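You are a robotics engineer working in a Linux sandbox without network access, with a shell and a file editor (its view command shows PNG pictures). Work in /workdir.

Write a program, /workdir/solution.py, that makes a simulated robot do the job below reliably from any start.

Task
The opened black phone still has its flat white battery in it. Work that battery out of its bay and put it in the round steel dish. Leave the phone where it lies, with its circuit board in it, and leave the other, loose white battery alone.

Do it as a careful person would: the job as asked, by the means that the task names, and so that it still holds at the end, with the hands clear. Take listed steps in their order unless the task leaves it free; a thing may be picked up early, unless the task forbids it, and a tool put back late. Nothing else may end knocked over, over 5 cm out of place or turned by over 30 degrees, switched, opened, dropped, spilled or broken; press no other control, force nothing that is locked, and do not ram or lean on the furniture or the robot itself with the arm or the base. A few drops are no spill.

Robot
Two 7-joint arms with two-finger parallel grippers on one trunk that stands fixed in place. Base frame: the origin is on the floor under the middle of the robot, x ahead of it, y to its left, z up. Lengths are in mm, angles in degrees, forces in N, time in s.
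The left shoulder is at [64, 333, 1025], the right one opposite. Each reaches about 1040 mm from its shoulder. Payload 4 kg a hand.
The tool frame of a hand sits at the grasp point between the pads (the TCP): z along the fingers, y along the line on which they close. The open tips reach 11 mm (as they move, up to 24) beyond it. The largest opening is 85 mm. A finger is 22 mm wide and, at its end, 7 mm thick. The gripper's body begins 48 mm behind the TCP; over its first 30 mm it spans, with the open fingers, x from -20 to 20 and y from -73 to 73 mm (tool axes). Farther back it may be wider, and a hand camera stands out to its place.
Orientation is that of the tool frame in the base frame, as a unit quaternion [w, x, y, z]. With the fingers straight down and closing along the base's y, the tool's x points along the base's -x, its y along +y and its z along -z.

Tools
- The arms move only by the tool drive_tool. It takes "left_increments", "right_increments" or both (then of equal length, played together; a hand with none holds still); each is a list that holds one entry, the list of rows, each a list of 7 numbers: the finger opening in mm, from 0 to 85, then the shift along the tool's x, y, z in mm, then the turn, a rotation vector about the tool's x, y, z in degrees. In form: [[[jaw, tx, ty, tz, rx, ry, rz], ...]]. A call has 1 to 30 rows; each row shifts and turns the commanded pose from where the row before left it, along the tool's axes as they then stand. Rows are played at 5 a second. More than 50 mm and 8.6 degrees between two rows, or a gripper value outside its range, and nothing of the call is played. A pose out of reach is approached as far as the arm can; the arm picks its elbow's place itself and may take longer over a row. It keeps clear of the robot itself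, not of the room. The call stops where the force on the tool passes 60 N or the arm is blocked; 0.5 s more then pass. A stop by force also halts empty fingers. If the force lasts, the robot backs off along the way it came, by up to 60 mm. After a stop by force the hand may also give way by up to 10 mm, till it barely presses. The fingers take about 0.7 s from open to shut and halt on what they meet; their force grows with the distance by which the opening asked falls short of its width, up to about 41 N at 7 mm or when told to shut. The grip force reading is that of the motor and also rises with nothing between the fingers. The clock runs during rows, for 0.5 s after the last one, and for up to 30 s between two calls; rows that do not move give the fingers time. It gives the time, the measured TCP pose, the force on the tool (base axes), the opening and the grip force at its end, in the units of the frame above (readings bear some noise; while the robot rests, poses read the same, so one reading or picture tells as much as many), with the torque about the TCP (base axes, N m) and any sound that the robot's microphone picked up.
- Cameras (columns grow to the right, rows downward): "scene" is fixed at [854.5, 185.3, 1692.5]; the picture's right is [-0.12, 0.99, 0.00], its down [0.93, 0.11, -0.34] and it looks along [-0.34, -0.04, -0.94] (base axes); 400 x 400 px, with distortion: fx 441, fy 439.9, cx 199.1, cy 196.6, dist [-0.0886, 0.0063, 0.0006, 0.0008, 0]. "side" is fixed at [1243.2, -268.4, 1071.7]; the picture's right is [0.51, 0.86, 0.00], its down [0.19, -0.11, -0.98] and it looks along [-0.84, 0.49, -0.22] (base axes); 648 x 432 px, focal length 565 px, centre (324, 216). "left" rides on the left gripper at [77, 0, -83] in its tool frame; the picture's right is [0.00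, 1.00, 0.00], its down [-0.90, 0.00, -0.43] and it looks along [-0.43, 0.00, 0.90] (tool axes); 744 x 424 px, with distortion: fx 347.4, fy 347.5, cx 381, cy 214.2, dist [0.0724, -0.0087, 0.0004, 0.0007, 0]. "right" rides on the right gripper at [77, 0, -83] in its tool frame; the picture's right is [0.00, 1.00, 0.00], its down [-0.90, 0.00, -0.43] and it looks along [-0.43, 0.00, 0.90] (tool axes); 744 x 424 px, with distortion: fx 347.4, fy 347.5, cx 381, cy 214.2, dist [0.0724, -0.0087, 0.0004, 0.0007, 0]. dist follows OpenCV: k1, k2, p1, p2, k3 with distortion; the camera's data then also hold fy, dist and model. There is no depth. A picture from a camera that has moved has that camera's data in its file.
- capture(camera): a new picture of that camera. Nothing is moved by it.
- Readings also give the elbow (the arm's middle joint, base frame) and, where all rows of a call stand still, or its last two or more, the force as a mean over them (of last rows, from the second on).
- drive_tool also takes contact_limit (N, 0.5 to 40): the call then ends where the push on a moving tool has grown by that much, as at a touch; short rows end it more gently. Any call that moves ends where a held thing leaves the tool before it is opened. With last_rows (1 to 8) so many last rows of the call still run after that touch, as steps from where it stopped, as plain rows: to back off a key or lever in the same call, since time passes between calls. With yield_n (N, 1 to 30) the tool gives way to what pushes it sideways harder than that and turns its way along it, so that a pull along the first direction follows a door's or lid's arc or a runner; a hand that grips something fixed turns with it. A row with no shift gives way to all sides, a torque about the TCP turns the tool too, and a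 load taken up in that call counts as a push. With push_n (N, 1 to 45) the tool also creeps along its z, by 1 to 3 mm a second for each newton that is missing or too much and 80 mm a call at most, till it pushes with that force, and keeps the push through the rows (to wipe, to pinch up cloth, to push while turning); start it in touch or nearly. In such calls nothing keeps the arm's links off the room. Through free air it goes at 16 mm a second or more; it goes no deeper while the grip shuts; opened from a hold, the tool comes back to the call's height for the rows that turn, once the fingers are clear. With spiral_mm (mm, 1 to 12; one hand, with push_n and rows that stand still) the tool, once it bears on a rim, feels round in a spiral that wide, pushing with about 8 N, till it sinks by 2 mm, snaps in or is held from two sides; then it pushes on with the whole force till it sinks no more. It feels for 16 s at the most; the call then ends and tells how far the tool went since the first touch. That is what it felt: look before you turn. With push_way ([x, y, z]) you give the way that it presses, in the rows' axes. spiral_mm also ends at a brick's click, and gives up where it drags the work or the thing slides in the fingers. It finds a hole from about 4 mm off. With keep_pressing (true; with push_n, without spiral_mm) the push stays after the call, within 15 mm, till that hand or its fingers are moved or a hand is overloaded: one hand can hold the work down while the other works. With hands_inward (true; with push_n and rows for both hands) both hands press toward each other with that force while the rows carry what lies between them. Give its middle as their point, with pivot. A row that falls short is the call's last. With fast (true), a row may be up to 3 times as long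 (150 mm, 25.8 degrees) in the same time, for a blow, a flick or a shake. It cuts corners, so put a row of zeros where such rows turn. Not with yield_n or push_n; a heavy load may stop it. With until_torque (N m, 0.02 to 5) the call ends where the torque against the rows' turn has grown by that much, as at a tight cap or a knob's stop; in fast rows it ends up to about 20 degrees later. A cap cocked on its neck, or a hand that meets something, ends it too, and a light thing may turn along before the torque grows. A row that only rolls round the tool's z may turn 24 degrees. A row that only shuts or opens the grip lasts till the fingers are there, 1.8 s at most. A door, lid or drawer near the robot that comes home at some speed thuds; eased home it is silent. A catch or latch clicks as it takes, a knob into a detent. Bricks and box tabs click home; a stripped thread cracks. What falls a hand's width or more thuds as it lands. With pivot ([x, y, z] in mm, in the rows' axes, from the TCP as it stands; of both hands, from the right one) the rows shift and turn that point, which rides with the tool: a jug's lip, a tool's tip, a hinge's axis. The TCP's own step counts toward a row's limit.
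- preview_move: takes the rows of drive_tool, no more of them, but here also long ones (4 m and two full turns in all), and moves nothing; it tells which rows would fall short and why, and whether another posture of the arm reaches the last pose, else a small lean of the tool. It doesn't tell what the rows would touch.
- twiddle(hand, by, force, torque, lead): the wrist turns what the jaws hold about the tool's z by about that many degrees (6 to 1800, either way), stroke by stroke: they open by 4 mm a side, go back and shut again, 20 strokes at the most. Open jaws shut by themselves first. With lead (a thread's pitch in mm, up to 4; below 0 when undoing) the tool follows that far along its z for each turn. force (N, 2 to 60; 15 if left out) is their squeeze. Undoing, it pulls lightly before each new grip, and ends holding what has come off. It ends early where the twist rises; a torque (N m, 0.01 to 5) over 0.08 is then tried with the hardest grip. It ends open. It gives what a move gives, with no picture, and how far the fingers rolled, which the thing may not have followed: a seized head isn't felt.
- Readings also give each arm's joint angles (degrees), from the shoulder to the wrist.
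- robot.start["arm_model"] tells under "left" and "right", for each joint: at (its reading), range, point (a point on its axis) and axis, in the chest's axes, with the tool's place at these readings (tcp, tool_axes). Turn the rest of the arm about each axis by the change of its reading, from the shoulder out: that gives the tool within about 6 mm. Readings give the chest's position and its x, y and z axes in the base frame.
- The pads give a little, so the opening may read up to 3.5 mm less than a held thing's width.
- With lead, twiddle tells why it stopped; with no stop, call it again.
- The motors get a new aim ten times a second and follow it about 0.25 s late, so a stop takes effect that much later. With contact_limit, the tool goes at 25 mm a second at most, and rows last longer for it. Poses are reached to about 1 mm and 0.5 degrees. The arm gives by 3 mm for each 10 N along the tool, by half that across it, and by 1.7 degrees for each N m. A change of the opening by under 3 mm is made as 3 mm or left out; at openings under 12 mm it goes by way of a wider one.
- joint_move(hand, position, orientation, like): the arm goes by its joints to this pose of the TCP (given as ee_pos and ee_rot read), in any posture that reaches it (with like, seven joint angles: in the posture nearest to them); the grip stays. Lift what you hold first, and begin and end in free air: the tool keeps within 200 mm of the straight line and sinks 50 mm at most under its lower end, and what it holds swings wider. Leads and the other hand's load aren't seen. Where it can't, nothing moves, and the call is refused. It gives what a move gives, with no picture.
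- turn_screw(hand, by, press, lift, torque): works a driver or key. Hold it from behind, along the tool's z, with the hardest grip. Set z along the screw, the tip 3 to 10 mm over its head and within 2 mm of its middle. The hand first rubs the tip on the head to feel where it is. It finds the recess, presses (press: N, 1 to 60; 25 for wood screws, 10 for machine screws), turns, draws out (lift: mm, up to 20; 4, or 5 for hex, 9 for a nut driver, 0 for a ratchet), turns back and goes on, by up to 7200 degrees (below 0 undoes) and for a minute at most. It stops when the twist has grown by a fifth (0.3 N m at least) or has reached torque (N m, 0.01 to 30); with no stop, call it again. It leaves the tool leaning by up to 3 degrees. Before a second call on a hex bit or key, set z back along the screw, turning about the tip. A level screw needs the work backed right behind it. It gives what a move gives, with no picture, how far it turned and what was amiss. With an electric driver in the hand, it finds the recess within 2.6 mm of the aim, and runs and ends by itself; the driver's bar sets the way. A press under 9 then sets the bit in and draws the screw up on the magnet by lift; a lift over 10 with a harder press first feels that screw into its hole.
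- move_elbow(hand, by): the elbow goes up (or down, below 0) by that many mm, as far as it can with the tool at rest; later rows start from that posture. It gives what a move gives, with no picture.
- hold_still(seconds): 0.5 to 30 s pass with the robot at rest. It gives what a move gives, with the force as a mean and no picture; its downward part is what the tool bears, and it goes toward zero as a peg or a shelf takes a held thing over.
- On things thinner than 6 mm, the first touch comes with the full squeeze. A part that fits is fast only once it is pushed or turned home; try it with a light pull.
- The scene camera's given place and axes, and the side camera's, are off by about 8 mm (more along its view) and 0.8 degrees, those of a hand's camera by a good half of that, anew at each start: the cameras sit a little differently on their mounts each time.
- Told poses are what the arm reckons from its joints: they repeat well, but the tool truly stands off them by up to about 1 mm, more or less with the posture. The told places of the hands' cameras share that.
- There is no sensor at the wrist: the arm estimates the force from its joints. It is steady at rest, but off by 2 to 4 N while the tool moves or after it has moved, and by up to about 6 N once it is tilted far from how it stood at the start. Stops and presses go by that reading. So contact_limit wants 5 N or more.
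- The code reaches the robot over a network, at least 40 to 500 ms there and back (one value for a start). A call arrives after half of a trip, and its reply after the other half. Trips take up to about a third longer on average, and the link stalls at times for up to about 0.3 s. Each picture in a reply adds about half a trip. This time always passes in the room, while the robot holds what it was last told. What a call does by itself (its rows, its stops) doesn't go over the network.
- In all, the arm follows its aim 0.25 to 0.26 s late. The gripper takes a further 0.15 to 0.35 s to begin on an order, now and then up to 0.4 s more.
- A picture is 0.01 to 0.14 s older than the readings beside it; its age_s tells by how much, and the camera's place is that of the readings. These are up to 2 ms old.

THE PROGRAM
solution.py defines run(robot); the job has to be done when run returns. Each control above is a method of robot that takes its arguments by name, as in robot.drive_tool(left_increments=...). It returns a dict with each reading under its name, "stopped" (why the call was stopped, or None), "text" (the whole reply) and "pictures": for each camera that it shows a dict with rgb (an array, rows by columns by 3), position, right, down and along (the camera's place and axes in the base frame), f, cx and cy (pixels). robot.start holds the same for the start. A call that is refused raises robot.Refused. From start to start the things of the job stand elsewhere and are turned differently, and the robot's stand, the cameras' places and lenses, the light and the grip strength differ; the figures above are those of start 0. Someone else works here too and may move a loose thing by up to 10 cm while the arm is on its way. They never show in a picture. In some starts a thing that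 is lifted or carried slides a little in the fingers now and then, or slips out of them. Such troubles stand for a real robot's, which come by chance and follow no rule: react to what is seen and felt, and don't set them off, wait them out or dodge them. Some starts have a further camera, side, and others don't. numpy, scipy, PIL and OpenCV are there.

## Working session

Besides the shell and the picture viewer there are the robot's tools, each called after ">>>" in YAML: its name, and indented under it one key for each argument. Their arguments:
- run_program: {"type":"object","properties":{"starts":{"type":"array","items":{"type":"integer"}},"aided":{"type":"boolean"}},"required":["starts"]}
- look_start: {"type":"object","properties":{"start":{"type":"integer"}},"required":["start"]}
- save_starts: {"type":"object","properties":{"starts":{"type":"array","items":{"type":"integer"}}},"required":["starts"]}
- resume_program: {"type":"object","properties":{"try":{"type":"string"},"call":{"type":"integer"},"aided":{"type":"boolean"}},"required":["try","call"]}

Start 0 reads:
time: 0.0
left_ee_pos: [422.3, 341.6, 1121.0]
left_ee_rot: [0.001, 0.0, 1.0, 0.0]
left_contact_force: [0.0, 0.0, 0.0]
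left_torque: [0.0, 0.0, 0.0]
left_finger_gap: 85.2
left_grip_force: 0.0
left_joint angles: [51.4, 9.6, 64.7, 87.2, -8.7, 88.6, -166.8]
left_elbow: [113.9, 275.9, 1438.9]
right_ee_pos: [447.7, -106.6, 1079.5]
right_ee_rot: [0.001, 0.001, 1.0, 0.001]
right_contact_force: [0.0, 0.0, 0.0]
right_torque: [0.0, 0.0, 0.0]
right_finger_gap: 85.2
right_grip_force: 0.0
right_joint angles: [12.5, 20.7, -25.9, 77.0, 8.9, 84.1, 142.2]
right_elbow: [203.9, -304.0, 1419.0]
chest position: [0.0, 0.1, 1024.9]
chest axes: [[1.0, -0.0002, 0.0], [0.0002, 1.0, 0.0], [0.0, 0.0, 1.0]]
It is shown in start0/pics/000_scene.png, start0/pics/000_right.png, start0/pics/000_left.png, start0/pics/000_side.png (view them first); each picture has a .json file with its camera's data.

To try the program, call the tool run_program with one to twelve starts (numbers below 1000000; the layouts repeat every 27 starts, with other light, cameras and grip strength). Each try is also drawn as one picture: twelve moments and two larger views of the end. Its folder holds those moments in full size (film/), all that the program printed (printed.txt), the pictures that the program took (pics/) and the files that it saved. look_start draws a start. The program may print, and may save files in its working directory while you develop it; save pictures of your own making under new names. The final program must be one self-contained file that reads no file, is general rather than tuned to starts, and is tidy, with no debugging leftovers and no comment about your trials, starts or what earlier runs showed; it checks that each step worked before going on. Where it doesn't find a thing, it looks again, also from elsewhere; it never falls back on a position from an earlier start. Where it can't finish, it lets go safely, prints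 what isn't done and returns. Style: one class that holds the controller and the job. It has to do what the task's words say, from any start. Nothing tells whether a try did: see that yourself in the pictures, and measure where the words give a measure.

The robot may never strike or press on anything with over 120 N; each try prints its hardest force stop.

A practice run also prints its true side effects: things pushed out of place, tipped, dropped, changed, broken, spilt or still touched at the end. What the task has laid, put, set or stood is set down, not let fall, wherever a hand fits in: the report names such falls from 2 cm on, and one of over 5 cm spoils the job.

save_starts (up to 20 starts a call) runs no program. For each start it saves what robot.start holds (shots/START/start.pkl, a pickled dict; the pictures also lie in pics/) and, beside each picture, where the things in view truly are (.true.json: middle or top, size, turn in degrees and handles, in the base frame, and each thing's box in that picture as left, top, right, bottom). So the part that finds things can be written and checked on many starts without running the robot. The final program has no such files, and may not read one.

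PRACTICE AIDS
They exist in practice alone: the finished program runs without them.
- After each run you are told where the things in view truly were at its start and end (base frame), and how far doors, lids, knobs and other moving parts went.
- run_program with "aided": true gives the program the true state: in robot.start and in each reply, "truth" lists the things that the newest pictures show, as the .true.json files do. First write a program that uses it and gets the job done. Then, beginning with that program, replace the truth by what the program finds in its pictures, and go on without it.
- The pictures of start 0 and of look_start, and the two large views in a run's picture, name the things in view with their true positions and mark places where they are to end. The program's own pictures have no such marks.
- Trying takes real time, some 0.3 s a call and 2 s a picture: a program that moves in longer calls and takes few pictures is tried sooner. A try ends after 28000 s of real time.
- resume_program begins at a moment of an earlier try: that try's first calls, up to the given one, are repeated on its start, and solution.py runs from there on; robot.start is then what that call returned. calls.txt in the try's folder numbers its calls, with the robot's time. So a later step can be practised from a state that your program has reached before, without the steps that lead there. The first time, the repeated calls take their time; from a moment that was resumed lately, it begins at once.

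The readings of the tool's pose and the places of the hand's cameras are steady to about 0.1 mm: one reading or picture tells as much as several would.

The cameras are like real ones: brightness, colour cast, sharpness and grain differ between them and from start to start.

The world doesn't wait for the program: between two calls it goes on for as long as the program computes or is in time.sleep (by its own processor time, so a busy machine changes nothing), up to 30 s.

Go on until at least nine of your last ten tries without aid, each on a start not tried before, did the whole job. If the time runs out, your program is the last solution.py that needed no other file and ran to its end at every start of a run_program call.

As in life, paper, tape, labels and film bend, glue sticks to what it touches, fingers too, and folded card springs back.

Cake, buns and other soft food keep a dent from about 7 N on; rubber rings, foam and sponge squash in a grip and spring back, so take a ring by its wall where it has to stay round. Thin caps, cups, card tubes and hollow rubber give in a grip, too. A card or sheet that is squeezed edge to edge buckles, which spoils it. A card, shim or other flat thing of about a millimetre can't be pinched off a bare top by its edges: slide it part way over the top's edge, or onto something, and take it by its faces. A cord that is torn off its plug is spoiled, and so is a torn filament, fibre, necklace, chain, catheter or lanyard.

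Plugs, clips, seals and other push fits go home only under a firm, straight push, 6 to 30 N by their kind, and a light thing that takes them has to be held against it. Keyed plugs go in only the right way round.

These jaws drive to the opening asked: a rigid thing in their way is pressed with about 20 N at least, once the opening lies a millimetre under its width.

```bash
cd /workdir; ls -laR . | head -50; for f in start0/pics/*.json; do echo $f; cat $f; echo; done; nproc; free -g; python3 -V; pip list 2>/dev/null
```

```text
.:
total 16
drwxr-xr-x  4 agent agent 4096 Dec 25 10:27 .
drwxr-xr-x 22 root  root  4096 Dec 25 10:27 ..
drwxr-xr-x  2 agent agent 4096 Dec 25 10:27 pics
drwxr-xr-x  3 agent agent 4096 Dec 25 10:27 start0

./pics:
total 8
drwxr-xr-x 2 agent agent 4096 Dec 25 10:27 .
drwxr-xr-x 4 agent agent 4096 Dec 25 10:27 ..

./start0:
total 12
drwxr-xr-x 3 agent agent 4096 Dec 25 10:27 .
drwxr-xr-x 4 agent agent 4096 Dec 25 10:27 ..
drwxr-xr-x 2 agent agent 4096 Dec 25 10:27 pics

./start0/pics:
total 1432
drwxr-xr-x 2 agent agent   4096 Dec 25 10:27 .
drwxr-xr-x 3 agent agent   4096 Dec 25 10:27 ..
-rw-r--r-- 1 agent agent    270 Jan  1  1970 000_left.json
-rw-r--r-- 1 agent agent 425061 Jan  1  1970 000_left.png
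-rw-r--r-- 1 agent agent    273 Jan  1  1970 000_right.json
-rw-r--r-- 1 agent agent 393673 Jan  1  1970 000_right.png
-rw-r--r-- 1 agent agent    273 Jan  1  1970 000_scene.json
-rw-r--r-- 1 agent agent 214706 Jan  1  1970 000_scene.png
-rw-r--r-- 1 agent agent    195 Jan  1  1970 000_side.json
-rw-r--r-- 1 agent agent 398645 Jan  1  1970 000_side.png
start0/pics/000_left.json
{"position": [346.0, 341.1, 1203.7], "right": [-0.001, 1.0, 0.0013], "down": [0.9022, 0.0004, 0.4313], "along": [0.4313, 0.0015, -0.9022], "f": 347.4, "cx": 381.0, "cy": 214.2, "fy": 347.5, "dist": [0.0724, -0.0087, 0.0004, 0.0007, 0], "model": "radial", "age_s": 0.043}
start0/pics/000_right.json
{"position": [370.8, -108.0, 1161.8], "right": [-0.0002, 1.0, 0.0033], "down": [0.9024, -0.0012, 0.4311], "along": [0.4311, 0.0031, -0.9024], "f": 347.4, "cx": 381.0, "cy": 214.2, "fy": 347.5, "dist": [0.0724, -0.0087, 0.0004, 0.0007, 0], "model": "radial", "age_s": 0.033}
start0/pics/000_scene.json
{"position": [854.5, 185.3, 1692.5], "right": [-0.1215, 0.9926, 0.0], "down": [0.9341, 0.1143, -0.3384], "along": [-0.3358, -0.0411, -0.941], "f": 441.0, "cx": 199.1, "cy": 196.6, "fy": 439.9, "dist": [-0.0886, 0.0063, 0.0006, 0.0008, 0], "model": "radial", "age_s": 0.043}
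start0/pics/000_side.json
{"position": [1243.2, -268.4, 1071.7], "right": [0.5052, 0.863, 0.0], "down": [0.191, -0.1118, -0.9752], "along": [-0.8416, 0.4927, -0.2214], "f": 564.8, "cx": 324.0, "cy": 216.0, "age_s": 0.019}
2
               total        used        free      shared  buff/cache   available
Mem:               3           0           3           0           0           3
Swap:              0           0           0
Python 3.13.15
```

View /workdir/start0/pics/000_scene.png

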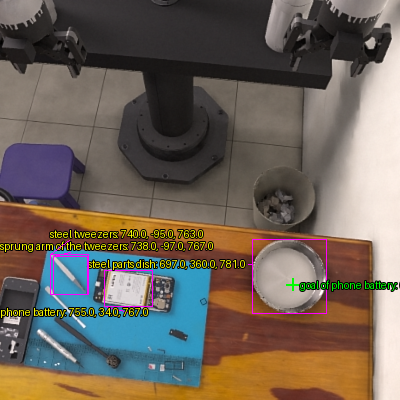

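View /workdir/start0/pics/000_right.png

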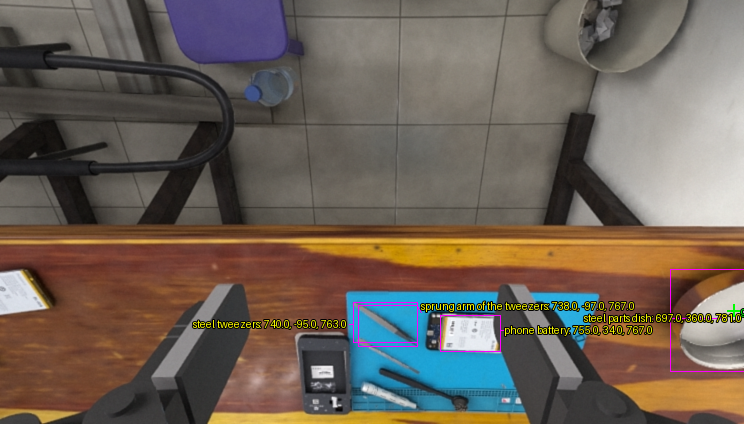

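View /workdir/start0/pics/000_left.png

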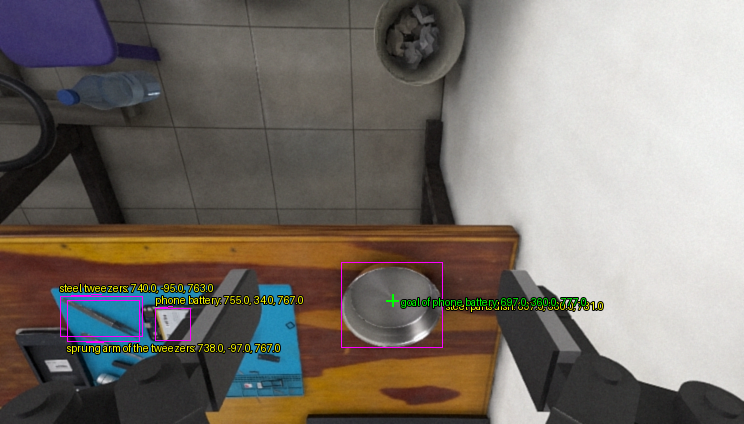

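View /workdir/start0/pics/000_side.png

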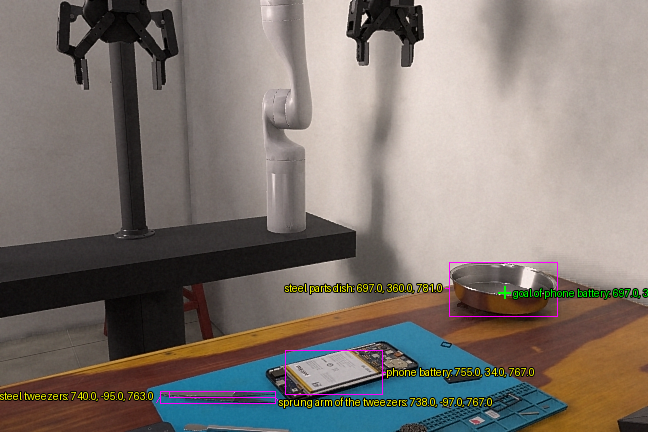

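>>> save_starts:
  starts: [0,1,2,3,4,5,6,7,8,9,10,11,12,13]

```text
shots/0: start.pkl, pics/000_scene.true.json, pics/000_right.true.json, pics/000_left.true.json, pics/000_side.true.json
shots/1: start.pkl, pics/000_scene.true.json, pics/000_right.true.json, pics/000_left.true.json, pics/000_side.true.json
shots/2: start.pkl, pics/000_scene.true.json, pics/000_right.true.json, pics/000_left.true.json, pics/000_side.true.json
shots/3: start.pkl, pics/000_scene.true.json, pics/000_right.true.json, pics/000_left.true.json, pics/000_side.true.json
shots/4: start.pkl, pics/000_scene.true.json, pics/000_right.true.json, pics/000_left.true.json, pics/000_side.true.json
shots/5: start.pkl, pics/000_scene.true.json, pics/000_right.true.json, pics/000_left.true.json, pics/000_side.true.json
shots/6: start.pkl, pics/000_scene.true.json, pics/000_right.true.json, pics/000_left.true.json, pics/000_side.true.json
shots/7: start.pkl, pics/000_scene.true.json, pics/000_right.true.json, pics/000_left.true.json, pics/000_side.true.json
shots/8: start.pkl, pics/000_scene.true.json, pics/000_right.true.json, pics/000_left.true.json, pics/000_side.true.json
shots/9: start.pkl, pics/000_scene.true.json, pics/000_right.true.json, pics/000_left.true.json, pics/000_side.true.json
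shots/10: start.pkl, pics/000_scene.true.json, pics/000_right.true.json, pics/000_left.true.json, pics/000_side.true.json
shots/11: start.pkl, pics/000_scene.true.json, pics/000_right.true.json, pics/000_left.true.json, pics/000_side.true.json
shots/12: start.pkl, pics/000_scene.true.json, pics/000_right.true.json, pics/000_left.true.json, pics/000_side.true.json
shots/13: start.pkl, pics/000_scene.true.json, pics/000_right.true.json, pics/000_left.true.json, pics/000_side.true.json
```

```bash
cd /workdir; ls shots/0 shots/0/pics; for f in shots/0/pics/*.true.json; do echo $f; cat $f; echo; done; python3 -c "
import pickle
d=pickle.load(open('shots/0/start.pkl','rb'))
for k,v in d.items():
    if k=='pictures':
        for c,p in v.items(): print(c,{a:(b if a!='rgb' else b.shape) for a,b in p.items()})
    else: print(k,v)
"; python3 -c "import cv2,scipy,numpy;print(cv2.__version__,scipy.__version__,numpy.__version__)"
```

```text
shots/0:
pics
start.pkl

shots/0/pics:
000_left.json
000_left.png
000_left.true.json
000_right.json
000_right.png
000_right.true.json
000_scene.json
000_scene.png
000_scene.true.json
000_side.json
000_side.png
000_side.true.json
shots/0/pics/000_left.true.json
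{"time_s": 0.0, "things": [{"name": "phone battery", "centre": [755.0, 34.0, 767.0], "size": [89.0, 63.0, 5.0], "yaw": -92.0, "tilt": 0, "foot_top_z": [764.0, 769.0], "box": [155, 308, 190, 340]}, {"name": "steel parts dish", "centre": [697.0, 360.0, 781.0], "size": [150.0, 146.0, 42.0], "yaw": -168.0, "tilt": 0, "foot_top_z": [760.0, 802.0], "box": [341, 262, 442, 347]}, {"name": "sprung arm of the tweezers", "centre": [738.0, -97.0, 767.0], "handles": [[741.0, -94.0, 768.0]], "moves": "turns", "axis": [0.79, -0.62, 0.0], "pivot": [709.0, -134.0, 764.0], "now": 4.2, "shut_open": [4.0, 0.0], "box": [67, 300, 139, 341]}, {"name": "steel tweezers", "centre": [740.0, -95.0, 763.0], "size": [120.0, 10.0, 2.0], "yaw": 52.0, "tilt": 0, "foot_top_z": [762.0, 764.0], "box": [60, 296, 142, 336]}]}
shots/0/pics/000_right.true.json
{"time_s": 0.0, "things": [{"name": "phone battery", "centre": [755.0, 34.0, 767.0], "size": [89.0, 63.0, 5.0], "yaw": -92.0, "tilt": 0, "foot_top_z": [764.0, 769.0], "box": [440, 315, 500, 351]}, {"name": "steel parts dish", "centre": [697.0, 360.0, 781.0], "size": [150.0, 146.0, 42.0], "yaw": -168.0, "tilt": 0, "foot_top_z": [760.0, 802.0], "box": [670, 269, 780, 371]}, {"name": "sprung arm of the tweezers", "centre": [738.0, -97.0, 767.0], "handles": [[741.0, -94.0, 768.0]], "moves": "turns", "axis": [0.79, -0.62, 0.0], "pivot": [709.0, -134.0, 764.0], "now": 4.2, "shut_open": [4.0, 0.0], "box": [358, 305, 417, 346]}, {"name": "steel tweezers", "centre": [740.0, -95.0, 763.0], "size": [120.0, 10.0, 2.0], "yaw": 52.0, "tilt": 0, "foot_top_z": [762.0, 764.0], "box": [353, 302, 417, 342]}]}
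shots/0/pics/000_scene.true.json
{"time_s": 0.0, "things": [{"name": "phone battery", "centre": [755.0, 34.0, 767.0], "size": [89.0, 63.0, 5.0], "yaw": -92.0, "tilt": 0, "foot_top_z": [764.0, 769.0], "box": [104, 270, 152, 306]}, {"name": "steel parts dish", "centre": [697.0, 360.0, 781.0], "size": [150.0, 146.0, 42.0], "yaw": -168.0, "tilt": 0, "foot_top_z": [760.0, 802.0], "box": [252, 239, 326, 313]}, {"name": "sprung arm of the tweezers", "centre": [738.0, -97.0, 767.0], "handles": [[741.0, -94.0, 768.0]], "moves": "turns", "axis": [0.79, -0.62, 0.0], "pivot": [709.0, -134.0, 764.0], "now": 4.2, "shut_open": [4.0, 0.0], "box": [53, 256, 87, 294]}, {"name": "steel tweezers", "centre": [740.0, -95.0, 763.0], "size": [120.0, 10.0, 2.0], "yaw": 52.0, "tilt": 0, "foot_top_z": [762.0, 764.0], "box": [50, 254, 88, 294]}]}
shots/0/pics/000_side.true.json
{"time_s": 0.0, "things": [{"name": "phone battery", "centre": [755.0, 34.0, 767.0], "size": [89.0, 63.0, 5.0], "yaw": -92.0, "tilt": 0, "foot_top_z": [764.0, 769.0], "box": [285, 350, 382, 394]}, {"name": "steel parts dish", "centre": [697.0, 360.0, 781.0], "size": [150.0, 146.0, 42.0], "yaw": -168.0, "tilt": 0, "foot_top_z": [760.0, 802.0], "box": [449, 262, 557, 316]}, {"name": "sprung arm of the tweezers", "centre": [738.0, -97.0, 767.0], "handles": [[741.0, -94.0, 768.0]], "moves": "turns", "axis": [0.79, -0.62, 0.0], "pivot": [709.0, -134.0, 764.0], "now": 4.2, "shut_open": [4.0, 0.0], "box": [169, 391, 275, 397]}, {"name": "steel tweezers", "centre": [740.0, -95.0, 763.0], "size": [120.0, 10.0, 2.0], "yaw": 52.0, "tilt": 0, "foot_top_z": [762.0, 764.0], "box": [160, 391, 275, 403]}]}
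stopped None
text time: 0.0
left_ee_pos: [422.3, 341.6, 1121.0]
left_ee_rot: [0.001, 0.0, 1.0, 0.0]
left_contact_force: [0.0, 0.0, 0.0]
left_torque: [0.0, 0.0, 0.0]
left_finger_gap: 85.2
left_grip_force: 0.0
left_joint angles: [51.4, 9.6, 64.7, 87.2, -8.7, 88.6, -166.8]
left_elbow: [113.9, 275.9, 1438.9]
right_ee_pos: [447.7, -106.6, 1079.5]
right_ee_rot: [0.001, 0.001, 1.0, 0.001]
right_contact_force: [0.0, 0.0, 0.0]
right_torque: [0.0, 0.0, 0.0]
right_finger_gap: 85.2
right_grip_force: 0.0
right_joint angles: [12.5, 20.7, -25.9, 77.0, 8.9, 84.1, 142.2]
right_elbow: [203.9, -304.0, 1419.0]
chest position: [0.0, 0.1, 1024.9]
chest axes: [[1.0, -0.0002, 0.0], [0.0002, 1.0, 0.0], [0.0, 0.0, 1.0]]
time 0.0
left_ee_pos [422.3, 341.6, 1121.0]
left_ee_rot [0.001, 0.0, 1.0, 0.0]
left_contact_force [0.0, 0.0, 0.0]
left_torque [0.0, 0.0, 0.0]
left_finger_gap 85.2
left_grip_force 0.0
left_joint angles [51.4, 9.6, 64.7, 87.2, -8.7, 88.6, -166.8]
left_elbow [113.9, 275.9, 1438.9]
right_ee_pos [447.7, -106.6, 1079.5]
right_ee_rot [0.001, 0.001, 1.0, 0.001]
right_contact_force [0.0, 0.0, 0.0]
right_torque [0.0, 0.0, 0.0]
right_finger_gap 85.2
right_grip_force 0.0
right_joint angles [12.5, 20.7, -25.9, 77.0, 8.9, 84.1, 142.2]
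right_elbow [203.9, -304.0, 1419.0]
chest position [0.0, 0.1, 1024.9]
chest axes [[1.0, -0.0002, 0.0], [0.0002, 1.0, 0.0], [0.0, 0.0, 1.0]]
scene {'position': array([ 854.5,  185.3, 1692.5]), 'right': array([-0.1215,  0.9926,  0.    ]), 'down': array([ 0.9341,  0.1143, -0.3384]), 'along': array([-0.3358, -0.0411, -0.941 ]), 'f': 441.0, 'cx': 199.1, 'cy': 196.6, 'fy': 439.9, 'dist': array([-0.0886,  0.0063,  0.0006,  0.0008,  0.    ]), 'model': 'radial', 'age_s': 0.043, 'rgb': (400, 400, 3)}
right {'position': array([ 370.8, -108. , 1161.8]), 'right': array([-2.0e-04,  1.0e+00,  3.3e-03]), 'down': array([ 0.9024, -0.0012,  0.4311]), 'along': array([ 0.4311,  0.0031, -0.9024]), 'f': 347.4, 'cx': 381.0, 'cy': 214.2, 'fy': 347.5, 'dist': array([ 0.0724, -0.0087,  0.0004,  0.0007,  0.    ]), 'model': 'radial', 'age_s': 0.033, 'rgb': (424, 744, 3)}
left {'position': array([ 346. ,  341.1, 1203.7]), 'right': array([-0.001 ,  1.    ,  0.0013]), 'down': array([9.022e-01, 4.000e-04, 4.313e-01]), 'along': array([ 0.4313,  0.0015, -0.9022]), 'f': 347.4, 'cx': 381.0, 'cy': 214.2, 'fy': 347.5, 'dist': array([ 0.0724, -0.0087,  0.0004,  0.0007,  0.    ]), 'model': 'radial', 'age_s': 0.043, 'rgb': (424, 744, 3)}
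side {'position': array([1243.2, -268.4, 1071.7]), 'right': array([0.5052, 0.863 , 0.    ]), 'down': array([ 0.191 , -0.1118, -0.9752]), 'along': array([-0.8416,  0.4927, -0.2214]), 'f': 564.8, 'cx': 324.0, 'cy': 216.0, 'age_s': 0.019, 'rgb': (432, 648, 3)}
arm_model {'left': {'at': [51.37, 9.6, 64.68, 87.22, -8.68, 88.57, -166.77], 'range': [[-175.0, 175.0], [-126.0, 126.0], [-175.0, 175.0], [2.0, 145.0], [-175.0, 175.0], [-117.0, 117.0], [-175.0, 175.0]], 'point': [[60.0, 330.0, -128.4], [64.2, 333.4, 0.0], [91.1, 309.9, 207.4], [114.4, 276.4, 413.9], [318.7, 317.9, 408.1], [421.8, 341.9, 405.6], [422.1, 341.8, 238.2]], 'axis': [[0.0, 0.0, -1.0], [0.7811, 0.6244, 0.0], [0.1041, -0.1302, 0.986], [-0.2224, 0.9632, 0.1507], [0.9733, 0.2284, -0.0233], [-0.2285, 0.9736, -0.0002], [0.0016, 0.0002, -1.0]], 'slides': [False, False, False, False, False, False, False], 'tcp': [422.4, 341.8, 96.1], 'tool_axes': [[-1.0, 0.0004, -0.0016], [0.0004, 1.0, 0.0002], [0.0016, 0.0002, -1.0]]}, 'right': {'at': [12.5, 20.7, -25.87, 77.04, 8.87, 84.09, 142.15], 'range': [[-175.0, 175.0], [-126.0, 126.0], [-175.0, 175.0], [2.0, 145.0], [-175.0, 175.0], [-117.0, 117.0], [-175.0, 175.0]], 'point': [[60.0, -330.0, -128.4], [61.2, -335.2, 0.0], [135.2, -325.4, 196.8], [204.0, -304.2, 394.6], [364.1, -172.1, 374.7], [447.3, -107.4, 364.0], [447.4, -106.8, 196.6]], 'axis': [[0.0, 0.0, 1.0], [-0.2164, 0.9763, 0.0], [-0.3452, -0.0765, -0.9354], [-0.5932, 0.7902, 0.1543], [-0.7862, -0.6098, 0.1002], [-0.6128, 0.7902, 0.0008], [-0.0017, -0.0023, 1.0]], 'slides': [False, False, False, False, False, False, False], 'tcp': [447.7, -106.5, 54.5], 'tool_axes': [[-1.0, 0.001, -0.0017], [0.001, 1.0, 0.0023], [0.0017, 0.0023, -1.0]]}}
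4.12.0 1.16.1 2.3.5
```

>>> save_starts:
  starts: [14,15,16,17,18,19,20,21,22,23,24,25,26]

```text
shots/14: start.pkl, pics/000_scene.true.json, pics/000_right.true.json, pics/000_left.true.json, pics/000_side.true.json
shots/15: start.pkl, pics/000_scene.true.json, pics/000_right.true.json, pics/000_left.true.json, pics/000_side.true.json
shots/16: start.pkl, pics/000_scene.true.json, pics/000_right.true.json, pics/000_left.true.json, pics/000_side.true.json
shots/17: start.pkl, pics/000_scene.true.json, pics/000_right.true.json, pics/000_left.true.json, pics/000_side.true.json
shots/18: start.pkl, pics/000_scene.true.json, pics/000_right.true.json, pics/000_left.true.json, pics/000_side.true.json
shots/19: start.pkl, pics/000_scene.true.json, pics/000_right.true.json, pics/000_left.true.json, pics/000_side.true.json
shots/20: start.pkl, pics/000_scene.true.json, pics/000_right.true.json, pics/000_left.true.json, pics/000_side.true.json
shots/21: start.pkl, pics/000_scene.true.json, pics/000_right.true.json, pics/000_left.true.json, pics/000_side.true.json
shots/22: start.pkl, pics/000_scene.true.json, pics/000_right.true.json, pics/000_left.true.json, pics/000_side.true.json
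shots/23: start.pkl, pics/000_scene.true.json, pics/000_right.true.json, pics/000_left.true.json, pics/000_side.true.json
shots/24: start.pkl, pics/000_scene.true.json, pics/000_right.true.json, pics/000_left.true.json, pics/000_side.true.json
shots/25: start.pkl, pics/000_scene.true.json, pics/000_right.true.json, pics/000_left.true.json, pics/000_side.true.json
shots/26: start.pkl, pics/000_scene.true.json, pics/000_right.true.json, pics/000_left.true.json, pics/000_side.true.json
```

```bash
cd /workdir; mkdir -p dev view; cat > dev/m1.py <<'E'
import pickle,json,glob,numpy as np,cv2
ims=[]
for s in range(27):
    d=pickle.load(open(f'shots/{s}/start.pkl','rb'))
    th={}
    for f in glob.glob(f'shots/{s}/pics/*.true.json'):
        for t in json.load(open(f))['things']: th[t['name']]=t
    b=th.get('phone battery');D=th.get('steel parts dish');T=th.get('steel tweezers')
    print(s,list(d['pictures']),'B',b['centre'],b['size'],b['yaw'],'D',D and (D['centre'],D['size']),'T',T and (T['centre'],T['yaw']),d['left_ee_pos'],d['right_ee_pos'],d['chest position'],[k for k in th if k not in('phone battery','steel parts dish','steel tweezers','sprung arm of the tweezers')])
    p=d['pictures']['scene'];print('    ',p['position'],p['along'],p['f'],p['rgb'].shape, d['pictures']['left']['f'],d['pictures']['left']['rgb'].shape)
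    im=cv2.resize(p['rgb'],(400,400)).copy();cv2.putText(im,str(s),(5,25),0,0.9,(255,255,0),2);ims.append(im)
ims+= [ims[0]*0]*(36-len(ims))
for k in range(3):
    a=ims[k*12:k*12+12]
    cv2.imwrite(f'view/scenes{k}.png',np.vstack([np.hstack(a[i*4:i*4+4]) for i in range(3)])[:,:,::-1])
E
python3 dev/m1.py
```

```text
0 ['scene', 'right', 'left', 'side'] B [755.0, 34.0, 767.0] [89.0, 63.0, 5.0] -92.0 D ([697.0, 360.0, 781.0], [150.0, 146.0, 42.0]) T ([740.0, -95.0, 763.0], 52.0) [422.3, 341.6, 1121.0] [447.7, -106.6, 1079.5] [0.0, 0.1, 1024.9] []
     [ 854.5  185.3 1692.5] [-0.3358 -0.0411 -0.941 ] 441.0 (400, 400, 3) 347.4 (424, 744, 3)
1 ['scene', 'right', 'left', 'side'] B [723.0, 59.0, 767.0] [89.0, 63.0, 5.0] -92.0 D ([710.0, 423.0, 781.0], [150.0, 146.0, 42.0]) T None [470.8, 414.5, 1083.7] [492.0, -528.1, 1110.3] [-0.0, 0.1, 1024.9] ['swollen battery']
     [ 853.2 -185.3 1912.4] [-0.3421  0.1578 -0.9263] 277.9 (400, 400, 3) 347.4 (424, 744, 3)
2 ['scene', 'right', 'left', 'side'] B [673.0, 146.0, 767.0] [89.0, 63.0, 5.0] -92.0 D ([749.0, 417.0, 781.0], [150.0, 146.0, 42.0]) T ([658.0, 17.0, 763.0], 52.0) [410.7, 420.6, 1117.2] [375.5, -22.3, 1098.9] [-0.1, -0.1, 1024.8] []
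     [ 808.3  302.7 1732.8] [-0.317  -0.0509 -0.947 ] 400.1 (400, 400, 3) 347.4 (424, 744, 3)
3 ['scene', 'right', 'left', 'side'] B [673.0, -47.0, 767.0] [89.0, 63.0, 5.0] -92.0 D ([777.0, 224.0, 781.0], [150.0, 146.0, 42.0]) T ([658.0, -176.0, 763.0], 52.0) [477.7, 259.1, 1054.3] [442.9, -126.5, 1118.4] [-0.1, -0.1, 1024.7] ['camera gasket', 'main board', 'opened phone', 'speaker cover']
     [ 844.7  103.9 1707. ] [-0.2865 -0.0456 -0.957 ] 417.2 (400, 400, 3) 347.4 (424, 744, 3)
4 ['scene', 'right', 'left', 'side'] B [723.0, -154.0, 767.0] [89.0, 63.0, 5.0] -92.0 D ([776.0, 115.0, 781.0], [150.0, 146.0, 42.0]) T ([707.0, -283.0, 763.0], 52.0) [420.8, 185.4, 1082.5] [491.7, -231.7, 1066.9] [0.0, 0.1, 1024.8] ['opened phone', 'main board', 'pry tool', 'repair mat']
     [ 892.6 -163.5 1659.1] [-0.3894  0.1884 -0.9016] 417.3 (400, 400, 3) 347.4 (424, 744, 3)
5 ['scene', 'right', 'left', 'side'] B [673.0, -110.0, 767.0] [89.0, 63.0, 5.0] -92.0 D ([642.0, 233.0, 781.0], [150.0, 146.0, 42.0]) T ([658.0, -239.0, 763.0], 52.0) [394.5, 235.8, 1117.0] [504.9, -199.8, 1048.3] [-0.0, 0.0, 1025.0] ['opened phone', 'pry tool', 'main board', 'repair mat', 'screwdriver swivel cap', 'cleaning brush', 'back cover', 'inner frame', 'precision screwdriver', 'camera gasket', 'speaker cover']
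     [ 815.5  134.8 1663.4] [-0.3219 -0.0949 -0.942 ] 438.8 (400, 400, 3) 347.4 (424, 744, 3)
6 ['scene', 'right', 'left', 'side'] B [654.0, -16.0, 767.0] [89.0, 63.0, 5.0] -92.0 D ([827.0, 264.0, 781.0], [150.0, 146.0, 42.0]) T ([639.0, -145.0, 763.0], 52.0) [544.2, 350.8, 1039.7] [448.9, -99.6, 1092.1] [0.1, 0.1, 1024.9] ['camera gasket', 'opened phone', 'main board', 'speaker cover', 'pry tool', 'repair mat', 'sim tray']
     [ 539.   229.  1724.7] [ 0.1128 -0.1623 -0.9803] 357.5 (400, 400, 3) 347.4 (424, 744, 3)
7 ['scene', 'right', 'left', 'side'] B [723.0, 19.0, 767.0] [89.0, 63.0, 5.0] -92.0 D ([766.0, 362.0, 781.0], [150.0, 146.0, 42.0]) T ([708.0, -110.0, 763.0], 52.0) [432.1, 329.4, 1073.0] [538.5, -76.4, 1015.0] [0.1, -0.1, 1024.7] ['opened phone', 'pry tool', 'main board', 'repair mat', 'screwdriver swivel cap', 'back cover', 'cleaning brush', 'inner frame', 'precision screwdriver', 'camera gasket', 'speaker cover', 'fingerprint sensor']
     [ 848.6  301.2 1650.2] [-0.2955 -0.1422 -0.9447] 443.5 (400, 400, 3) 347.4 (424, 744, 3)
8 ['scene', 'right', 'left', 'side'] B [723.0, -167.0, 767.0] [89.0, 63.0, 5.0] -92.0 D ([737.0, 144.0, 781.0], [150.0, 146.0, 42.0]) T ([708.0, -296.0, 763.0], 52.0) [423.7, 179.7, 1098.6] [420.6, -185.1, 1070.3] [0.1, -0.1, 1025.0] ['opened phone', 'main board']
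     [ 844.7 -134.3 1656.9] [-0.346   0.1743 -0.9219] 406.0 (400, 400, 3) 347.4 (424, 744, 3)
9 ['scene', 'right', 'left', 'side'] B [723.0, -132.0, 767.0] [89.0, 63.0, 5.0] -92.0 D ([646.0, 257.0, 781.0], [150.0, 146.0, 42.0]) T None [462.7, 284.0, 1083.3] [439.0, -135.2, 1119.4] [-0.1, 0.0, 1024.9] []
     [ 821.1   62.5 1711.4] [-0.3237  0.0117 -0.9461] 472.9 (400, 400, 3) 347.4 (424, 744, 3)
10 ['scene', 'right', 'left', 'side'] B [673.0, 102.0, 767.0] [89.0, 63.0, 5.0] -92.0 D ([687.0, 401.0, 781.0], [150.0, 146.0, 42.0]) T None [381.9, 387.3, 1123.2] [497.6, -515.3, 1059.7] [-0.1, 0.1, 1024.9] ['swollen battery', 'glued back cover', 'customer phone']
     [ 950.5  -98.2 1844.9] [-0.4478  0.0784 -0.8907] 280.5 (400, 400, 3) 347.4 (424, 744, 3)
11 ['scene', 'right', 'left', 'side'] B [773.0, -123.0, 767.0] [89.0, 63.0, 5.0] -92.0 D ([801.0, 221.0, 781.0], [150.0, 146.0, 42.0]) T None [482.4, 250.1, 1055.1] [325.8, -554.7, 1063.3] [0.0, -0.2, 1024.7] []
     [ 818.  -218.7 1899.8] [-0.2549  0.0814 -0.9635] 292.1 (400, 400, 3) 347.4 (424, 744, 3)
12 ['scene', 'right', 'left', 'side'] B [688.0, -16.0, 767.0] [89.0, 63.0, 5.0] -92.0 D ([706.0, 305.0, 781.0], [150.0, 146.0, 42.0]) T None [425.2, 338.8, 1122.4] [465.5, -579.1, 1055.7] [-0.0, 0.1, 1024.7] ['swollen battery', 'glued back cover', 'customer phone']
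     [ 760.9 -411.4 1839.4] [-0.2771  0.3397 -0.8988] 330.6 (400, 400, 3) 347.4 (424, 744, 3)
13 ['scene', 'right', 'left', 'side'] B [773.0, -166.0, 767.0] [89.0, 63.0, 5.0] -92.0 D ([890.0, 294.0, 781.0], [150.0, 146.0, 42.0]) T None [386.1, 250.2, 1122.6] [330.1, -550.5, 1096.6] [-0.1, -0.2, 1024.9] []
     [ 892.9 -199.  1946.9] [-0.3219  0.116  -0.9397] 280.3 (400, 400, 3) 347.4 (424, 744, 3)
14 ['scene', 'right', 'left', 'side'] B [773.0, -183.0, 767.0] [89.0, 63.0, 5.0] -92.0 D ([748.0, 130.0, 781.0], [150.0, 146.0, 42.0]) T ([757.0, -312.0, 763.0], 52.0) [422.6, 180.8, 1080.2] [481.5, -251.5, 1061.3] [-0.0, -0.0, 1024.8] ['opened phone', 'main board']
     [ 591.2  249.1 2035.1] [ 0.0349 -0.2412 -0.9698] 495.1 (400, 400, 3) 347.4 (424, 744, 3)
15 ['scene', 'right', 'left', 'side'] B [723.0, -141.0, 767.0] [89.0, 63.0, 5.0] -92.0 D ([761.0, 204.0, 781.0], [150.0, 146.0, 42.0]) T ([707.0, -270.0, 763.0], 52.0) [402.9, 221.3, 1119.4] [435.9, -147.3, 1089.6] [-0.1, 0.1, 1024.8] ['opened phone', 'main board']
     [ 796.9  291.1 1653.1] [-0.3049 -0.3023 -0.9031] 396.8 (400, 400, 3) 347.4 (424, 744, 3)
16 ['scene', 'right', 'left', 'side'] B [723.0, -184.0, 767.0] [89.0, 63.0, 5.0] -92.0 D ([742.0, 242.0, 781.0], [150.0, 146.0, 42.0]) T None [403.5, 219.9, 1108.9] [413.8, -200.8, 1120.4] [0.0, -0.1, 1025.0] []
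     [ 795.6   71.3 1728. ] [-0.2732 -0.0668 -0.9596] 422.4 (400, 400, 3) 347.4 (424, 744, 3)
17 ['scene', 'right', 'left', 'side'] B [723.0, -198.0, 767.0] [89.0, 63.0, 5.0] -92.0 D ([757.0, 141.0, 781.0], [150.0, 146.0, 42.0]) T ([708.0, -327.0, 763.0], 52.0) [429.4, 166.4, 1114.7] [527.1, -251.6, 1013.7] [0.2, -0.1, 1024.9] ['opened phone', 'main board', 'pry tool', 'repair mat', 'camera gasket', 'cleaning brush', 'screwdriver swivel cap', 'speaker cover', 'precision screwdriver', 'back cover', 'inner frame', 'fingerprint sensor']
     [ 854.8   61.9 1673.8] [-0.2862 -0.0789 -0.9549] 438.8 (400, 400, 3) 347.4 (424, 744, 3)
18 ['scene', 'right', 'left', 'side'] B [673.0, -139.0, 767.0] [89.0, 63.0, 5.0] -92.0 D ([704.0, 350.0, 781.0], [150.0, 146.0, 42.0]) T ([657.0, -268.0, 763.0], 52.0) [480.2, 255.3, 1025.0] [517.3, -168.2, 1034.9] [-0.0, 0.1, 1024.8] ['opened phone', 'main board', 'repair mat', 'pry tool', 'camera gasket', 'cleaning brush', 'speaker cover', 'screwdriver swivel cap', 'fingerprint sensor', 'precision screwdriver', 'inner frame', 'back cover']
     [ 890.6  101.2 1703.5] [-0.3414  0.021  -0.9397] 386.1 (400, 400, 3) 347.4 (424, 744, 3)
19 ['scene', 'right', 'left', 'side'] B [673.0, -110.0, 767.0] [89.0, 63.0, 5.0] -92.0 D ([724.0, 139.0, 781.0], [150.0, 146.0, 42.0]) T ([657.0, -239.0, 763.0], 52.0) [511.8, 183.7, 1028.7] [424.2, -177.9, 1122.5] [0.2, -0.1, 1024.9] ['camera gasket', 'main board', 'speaker cover', 'opened phone', 'sim tray']
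     [ 515.8  112.5 1702.1] [ 0.0681 -0.1561 -0.9854] 420.4 (400, 400, 3) 347.4 (424, 744, 3)
20 ['scene', 'right', 'left', 'side'] B [673.0, 48.0, 767.0] [89.0, 63.0, 5.0] -92.0 D ([721.0, 367.0, 781.0], [150.0, 146.0, 42.0]) T ([658.0, -81.0, 763.0], 52.0) [330.7, 320.2, 1033.1] [454.0, -72.4, 1077.4] [0.0, -0.1, 1024.7] ['opened phone', 'pry tool', 'main board', 'repair mat']
     [ 818.6  175.9 2036.9] [-0.1772 -0.0054 -0.9842] 495.1 (400, 400, 3) 347.4 (424, 744, 3)
21 ['scene', 'right', 'left', 'side'] B [723.0, -86.0, 767.0] [89.0, 63.0, 5.0] -92.0 D ([872.0, 205.0, 781.0], [150.0, 146.0, 42.0]) T ([707.0, -215.0, 763.0], 52.0) [484.5, 246.5, 1057.4] [512.7, -180.6, 1045.1] [-0.2, -0.0, 1024.8] ['opened phone', 'pry tool', 'main board', 'repair mat', 'camera gasket', 'screwdriver swivel cap', 'back cover', 'inner frame', 'cleaning brush', 'precision screwdriver']
     [ 903.8  116.1 1683.4] [-0.2998 -0.0119 -0.9539] 388.0 (400, 400, 3) 347.4 (424, 744, 3)
22 ['scene', 'right', 'left', 'side'] B [652.0, -16.0, 767.0] [89.0, 63.0, 5.0] -92.0 D ([667.0, 258.0, 781.0], [150.0, 146.0, 42.0]) T ([637.0, -145.0, 763.0], 52.0) [398.7, 229.6, 1093.3] [442.1, -126.5, 1120.8] [-0.1, -0.0, 1024.8] ['camera gasket', 'opened phone', 'pry tool']
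     [ 658.3   68.6 1714.4] [-0.1427  0.0053 -0.9897] 445.7 (400, 400, 3) 347.4 (424, 744, 3)
23 ['scene', 'right', 'left', 'side'] B [638.0, -16.0, 767.0] [89.0, 63.0, 5.0] -92.0 D ([749.0, 381.0, 781.0], [150.0, 146.0, 42.0]) T ([623.0, -145.0, 763.0], 52.0) [436.1, 390.8, 1087.3] [450.1, -95.6, 1082.3] [0.2, -0.0, 1024.7] ['opened phone', 'main board', 'pry tool', 'repair mat', 'screwdriver swivel cap', 'cleaning brush', 'camera gasket', 'inner frame', 'back cover']
     [ 687.2   13.2 1717.8] [-0.0252  0.2803 -0.9596] 393.1 (400, 400, 3) 347.4 (424, 744, 3)
24 ['scene', 'right', 'left', 'side'] B [723.0, 32.0, 767.0] [89.0, 63.0, 5.0] -92.0 D ([755.0, 391.0, 781.0], [150.0, 146.0, 42.0]) T ([708.0, -97.0, 763.0], 52.0) [439.7, 317.5, 1103.4] [453.5, -80.6, 1026.8] [-0.1, -0.1, 1024.9] ['opened phone', 'pry tool', 'main board', 'repair mat']
     [ 896.1  318.6 1692.4] [-0.3403 -0.1478 -0.9286] 438.2 (400, 400, 3) 347.4 (424, 744, 3)
25 ['scene', 'right', 'left', 'side'] B [673.0, -183.0, 767.0] [89.0, 63.0, 5.0] -92.0 D ([941.0, 60.0, 781.0], [150.0, 146.0, 42.0]) T ([657.0, -312.0, 763.0], 52.0) [442.9, 123.2, 1103.8] [400.6, -226.8, 1118.7] [0.1, -0.1, 1024.8] ['camera gasket']
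     [ 822.5  -79.3 1776.3] [-0.1772  0.0074 -0.9841] 367.5 (400, 400, 3) 347.4 (424, 744, 3)
26 ['scene', 'right', 'left', 'side'] B [723.0, 71.0, 767.0] [89.0, 63.0, 5.0] -92.0 D ([748.0, 427.0, 781.0], [150.0, 146.0, 42.0]) T ([708.0, -58.0, 763.0], 52.0) [492.3, 389.6, 1052.0] [457.2, -49.6, 1014.6] [0.1, 0.1, 1024.6] ['opened phone', 'pry tool', 'camera gasket', 'main board', 'repair mat', 'back cover']
     [ 670.4  155.1 1727.9] [-0.0767  0.0715 -0.9945] 362.3 (400, 400, 3) 347.4 (424, 744, 3)
```

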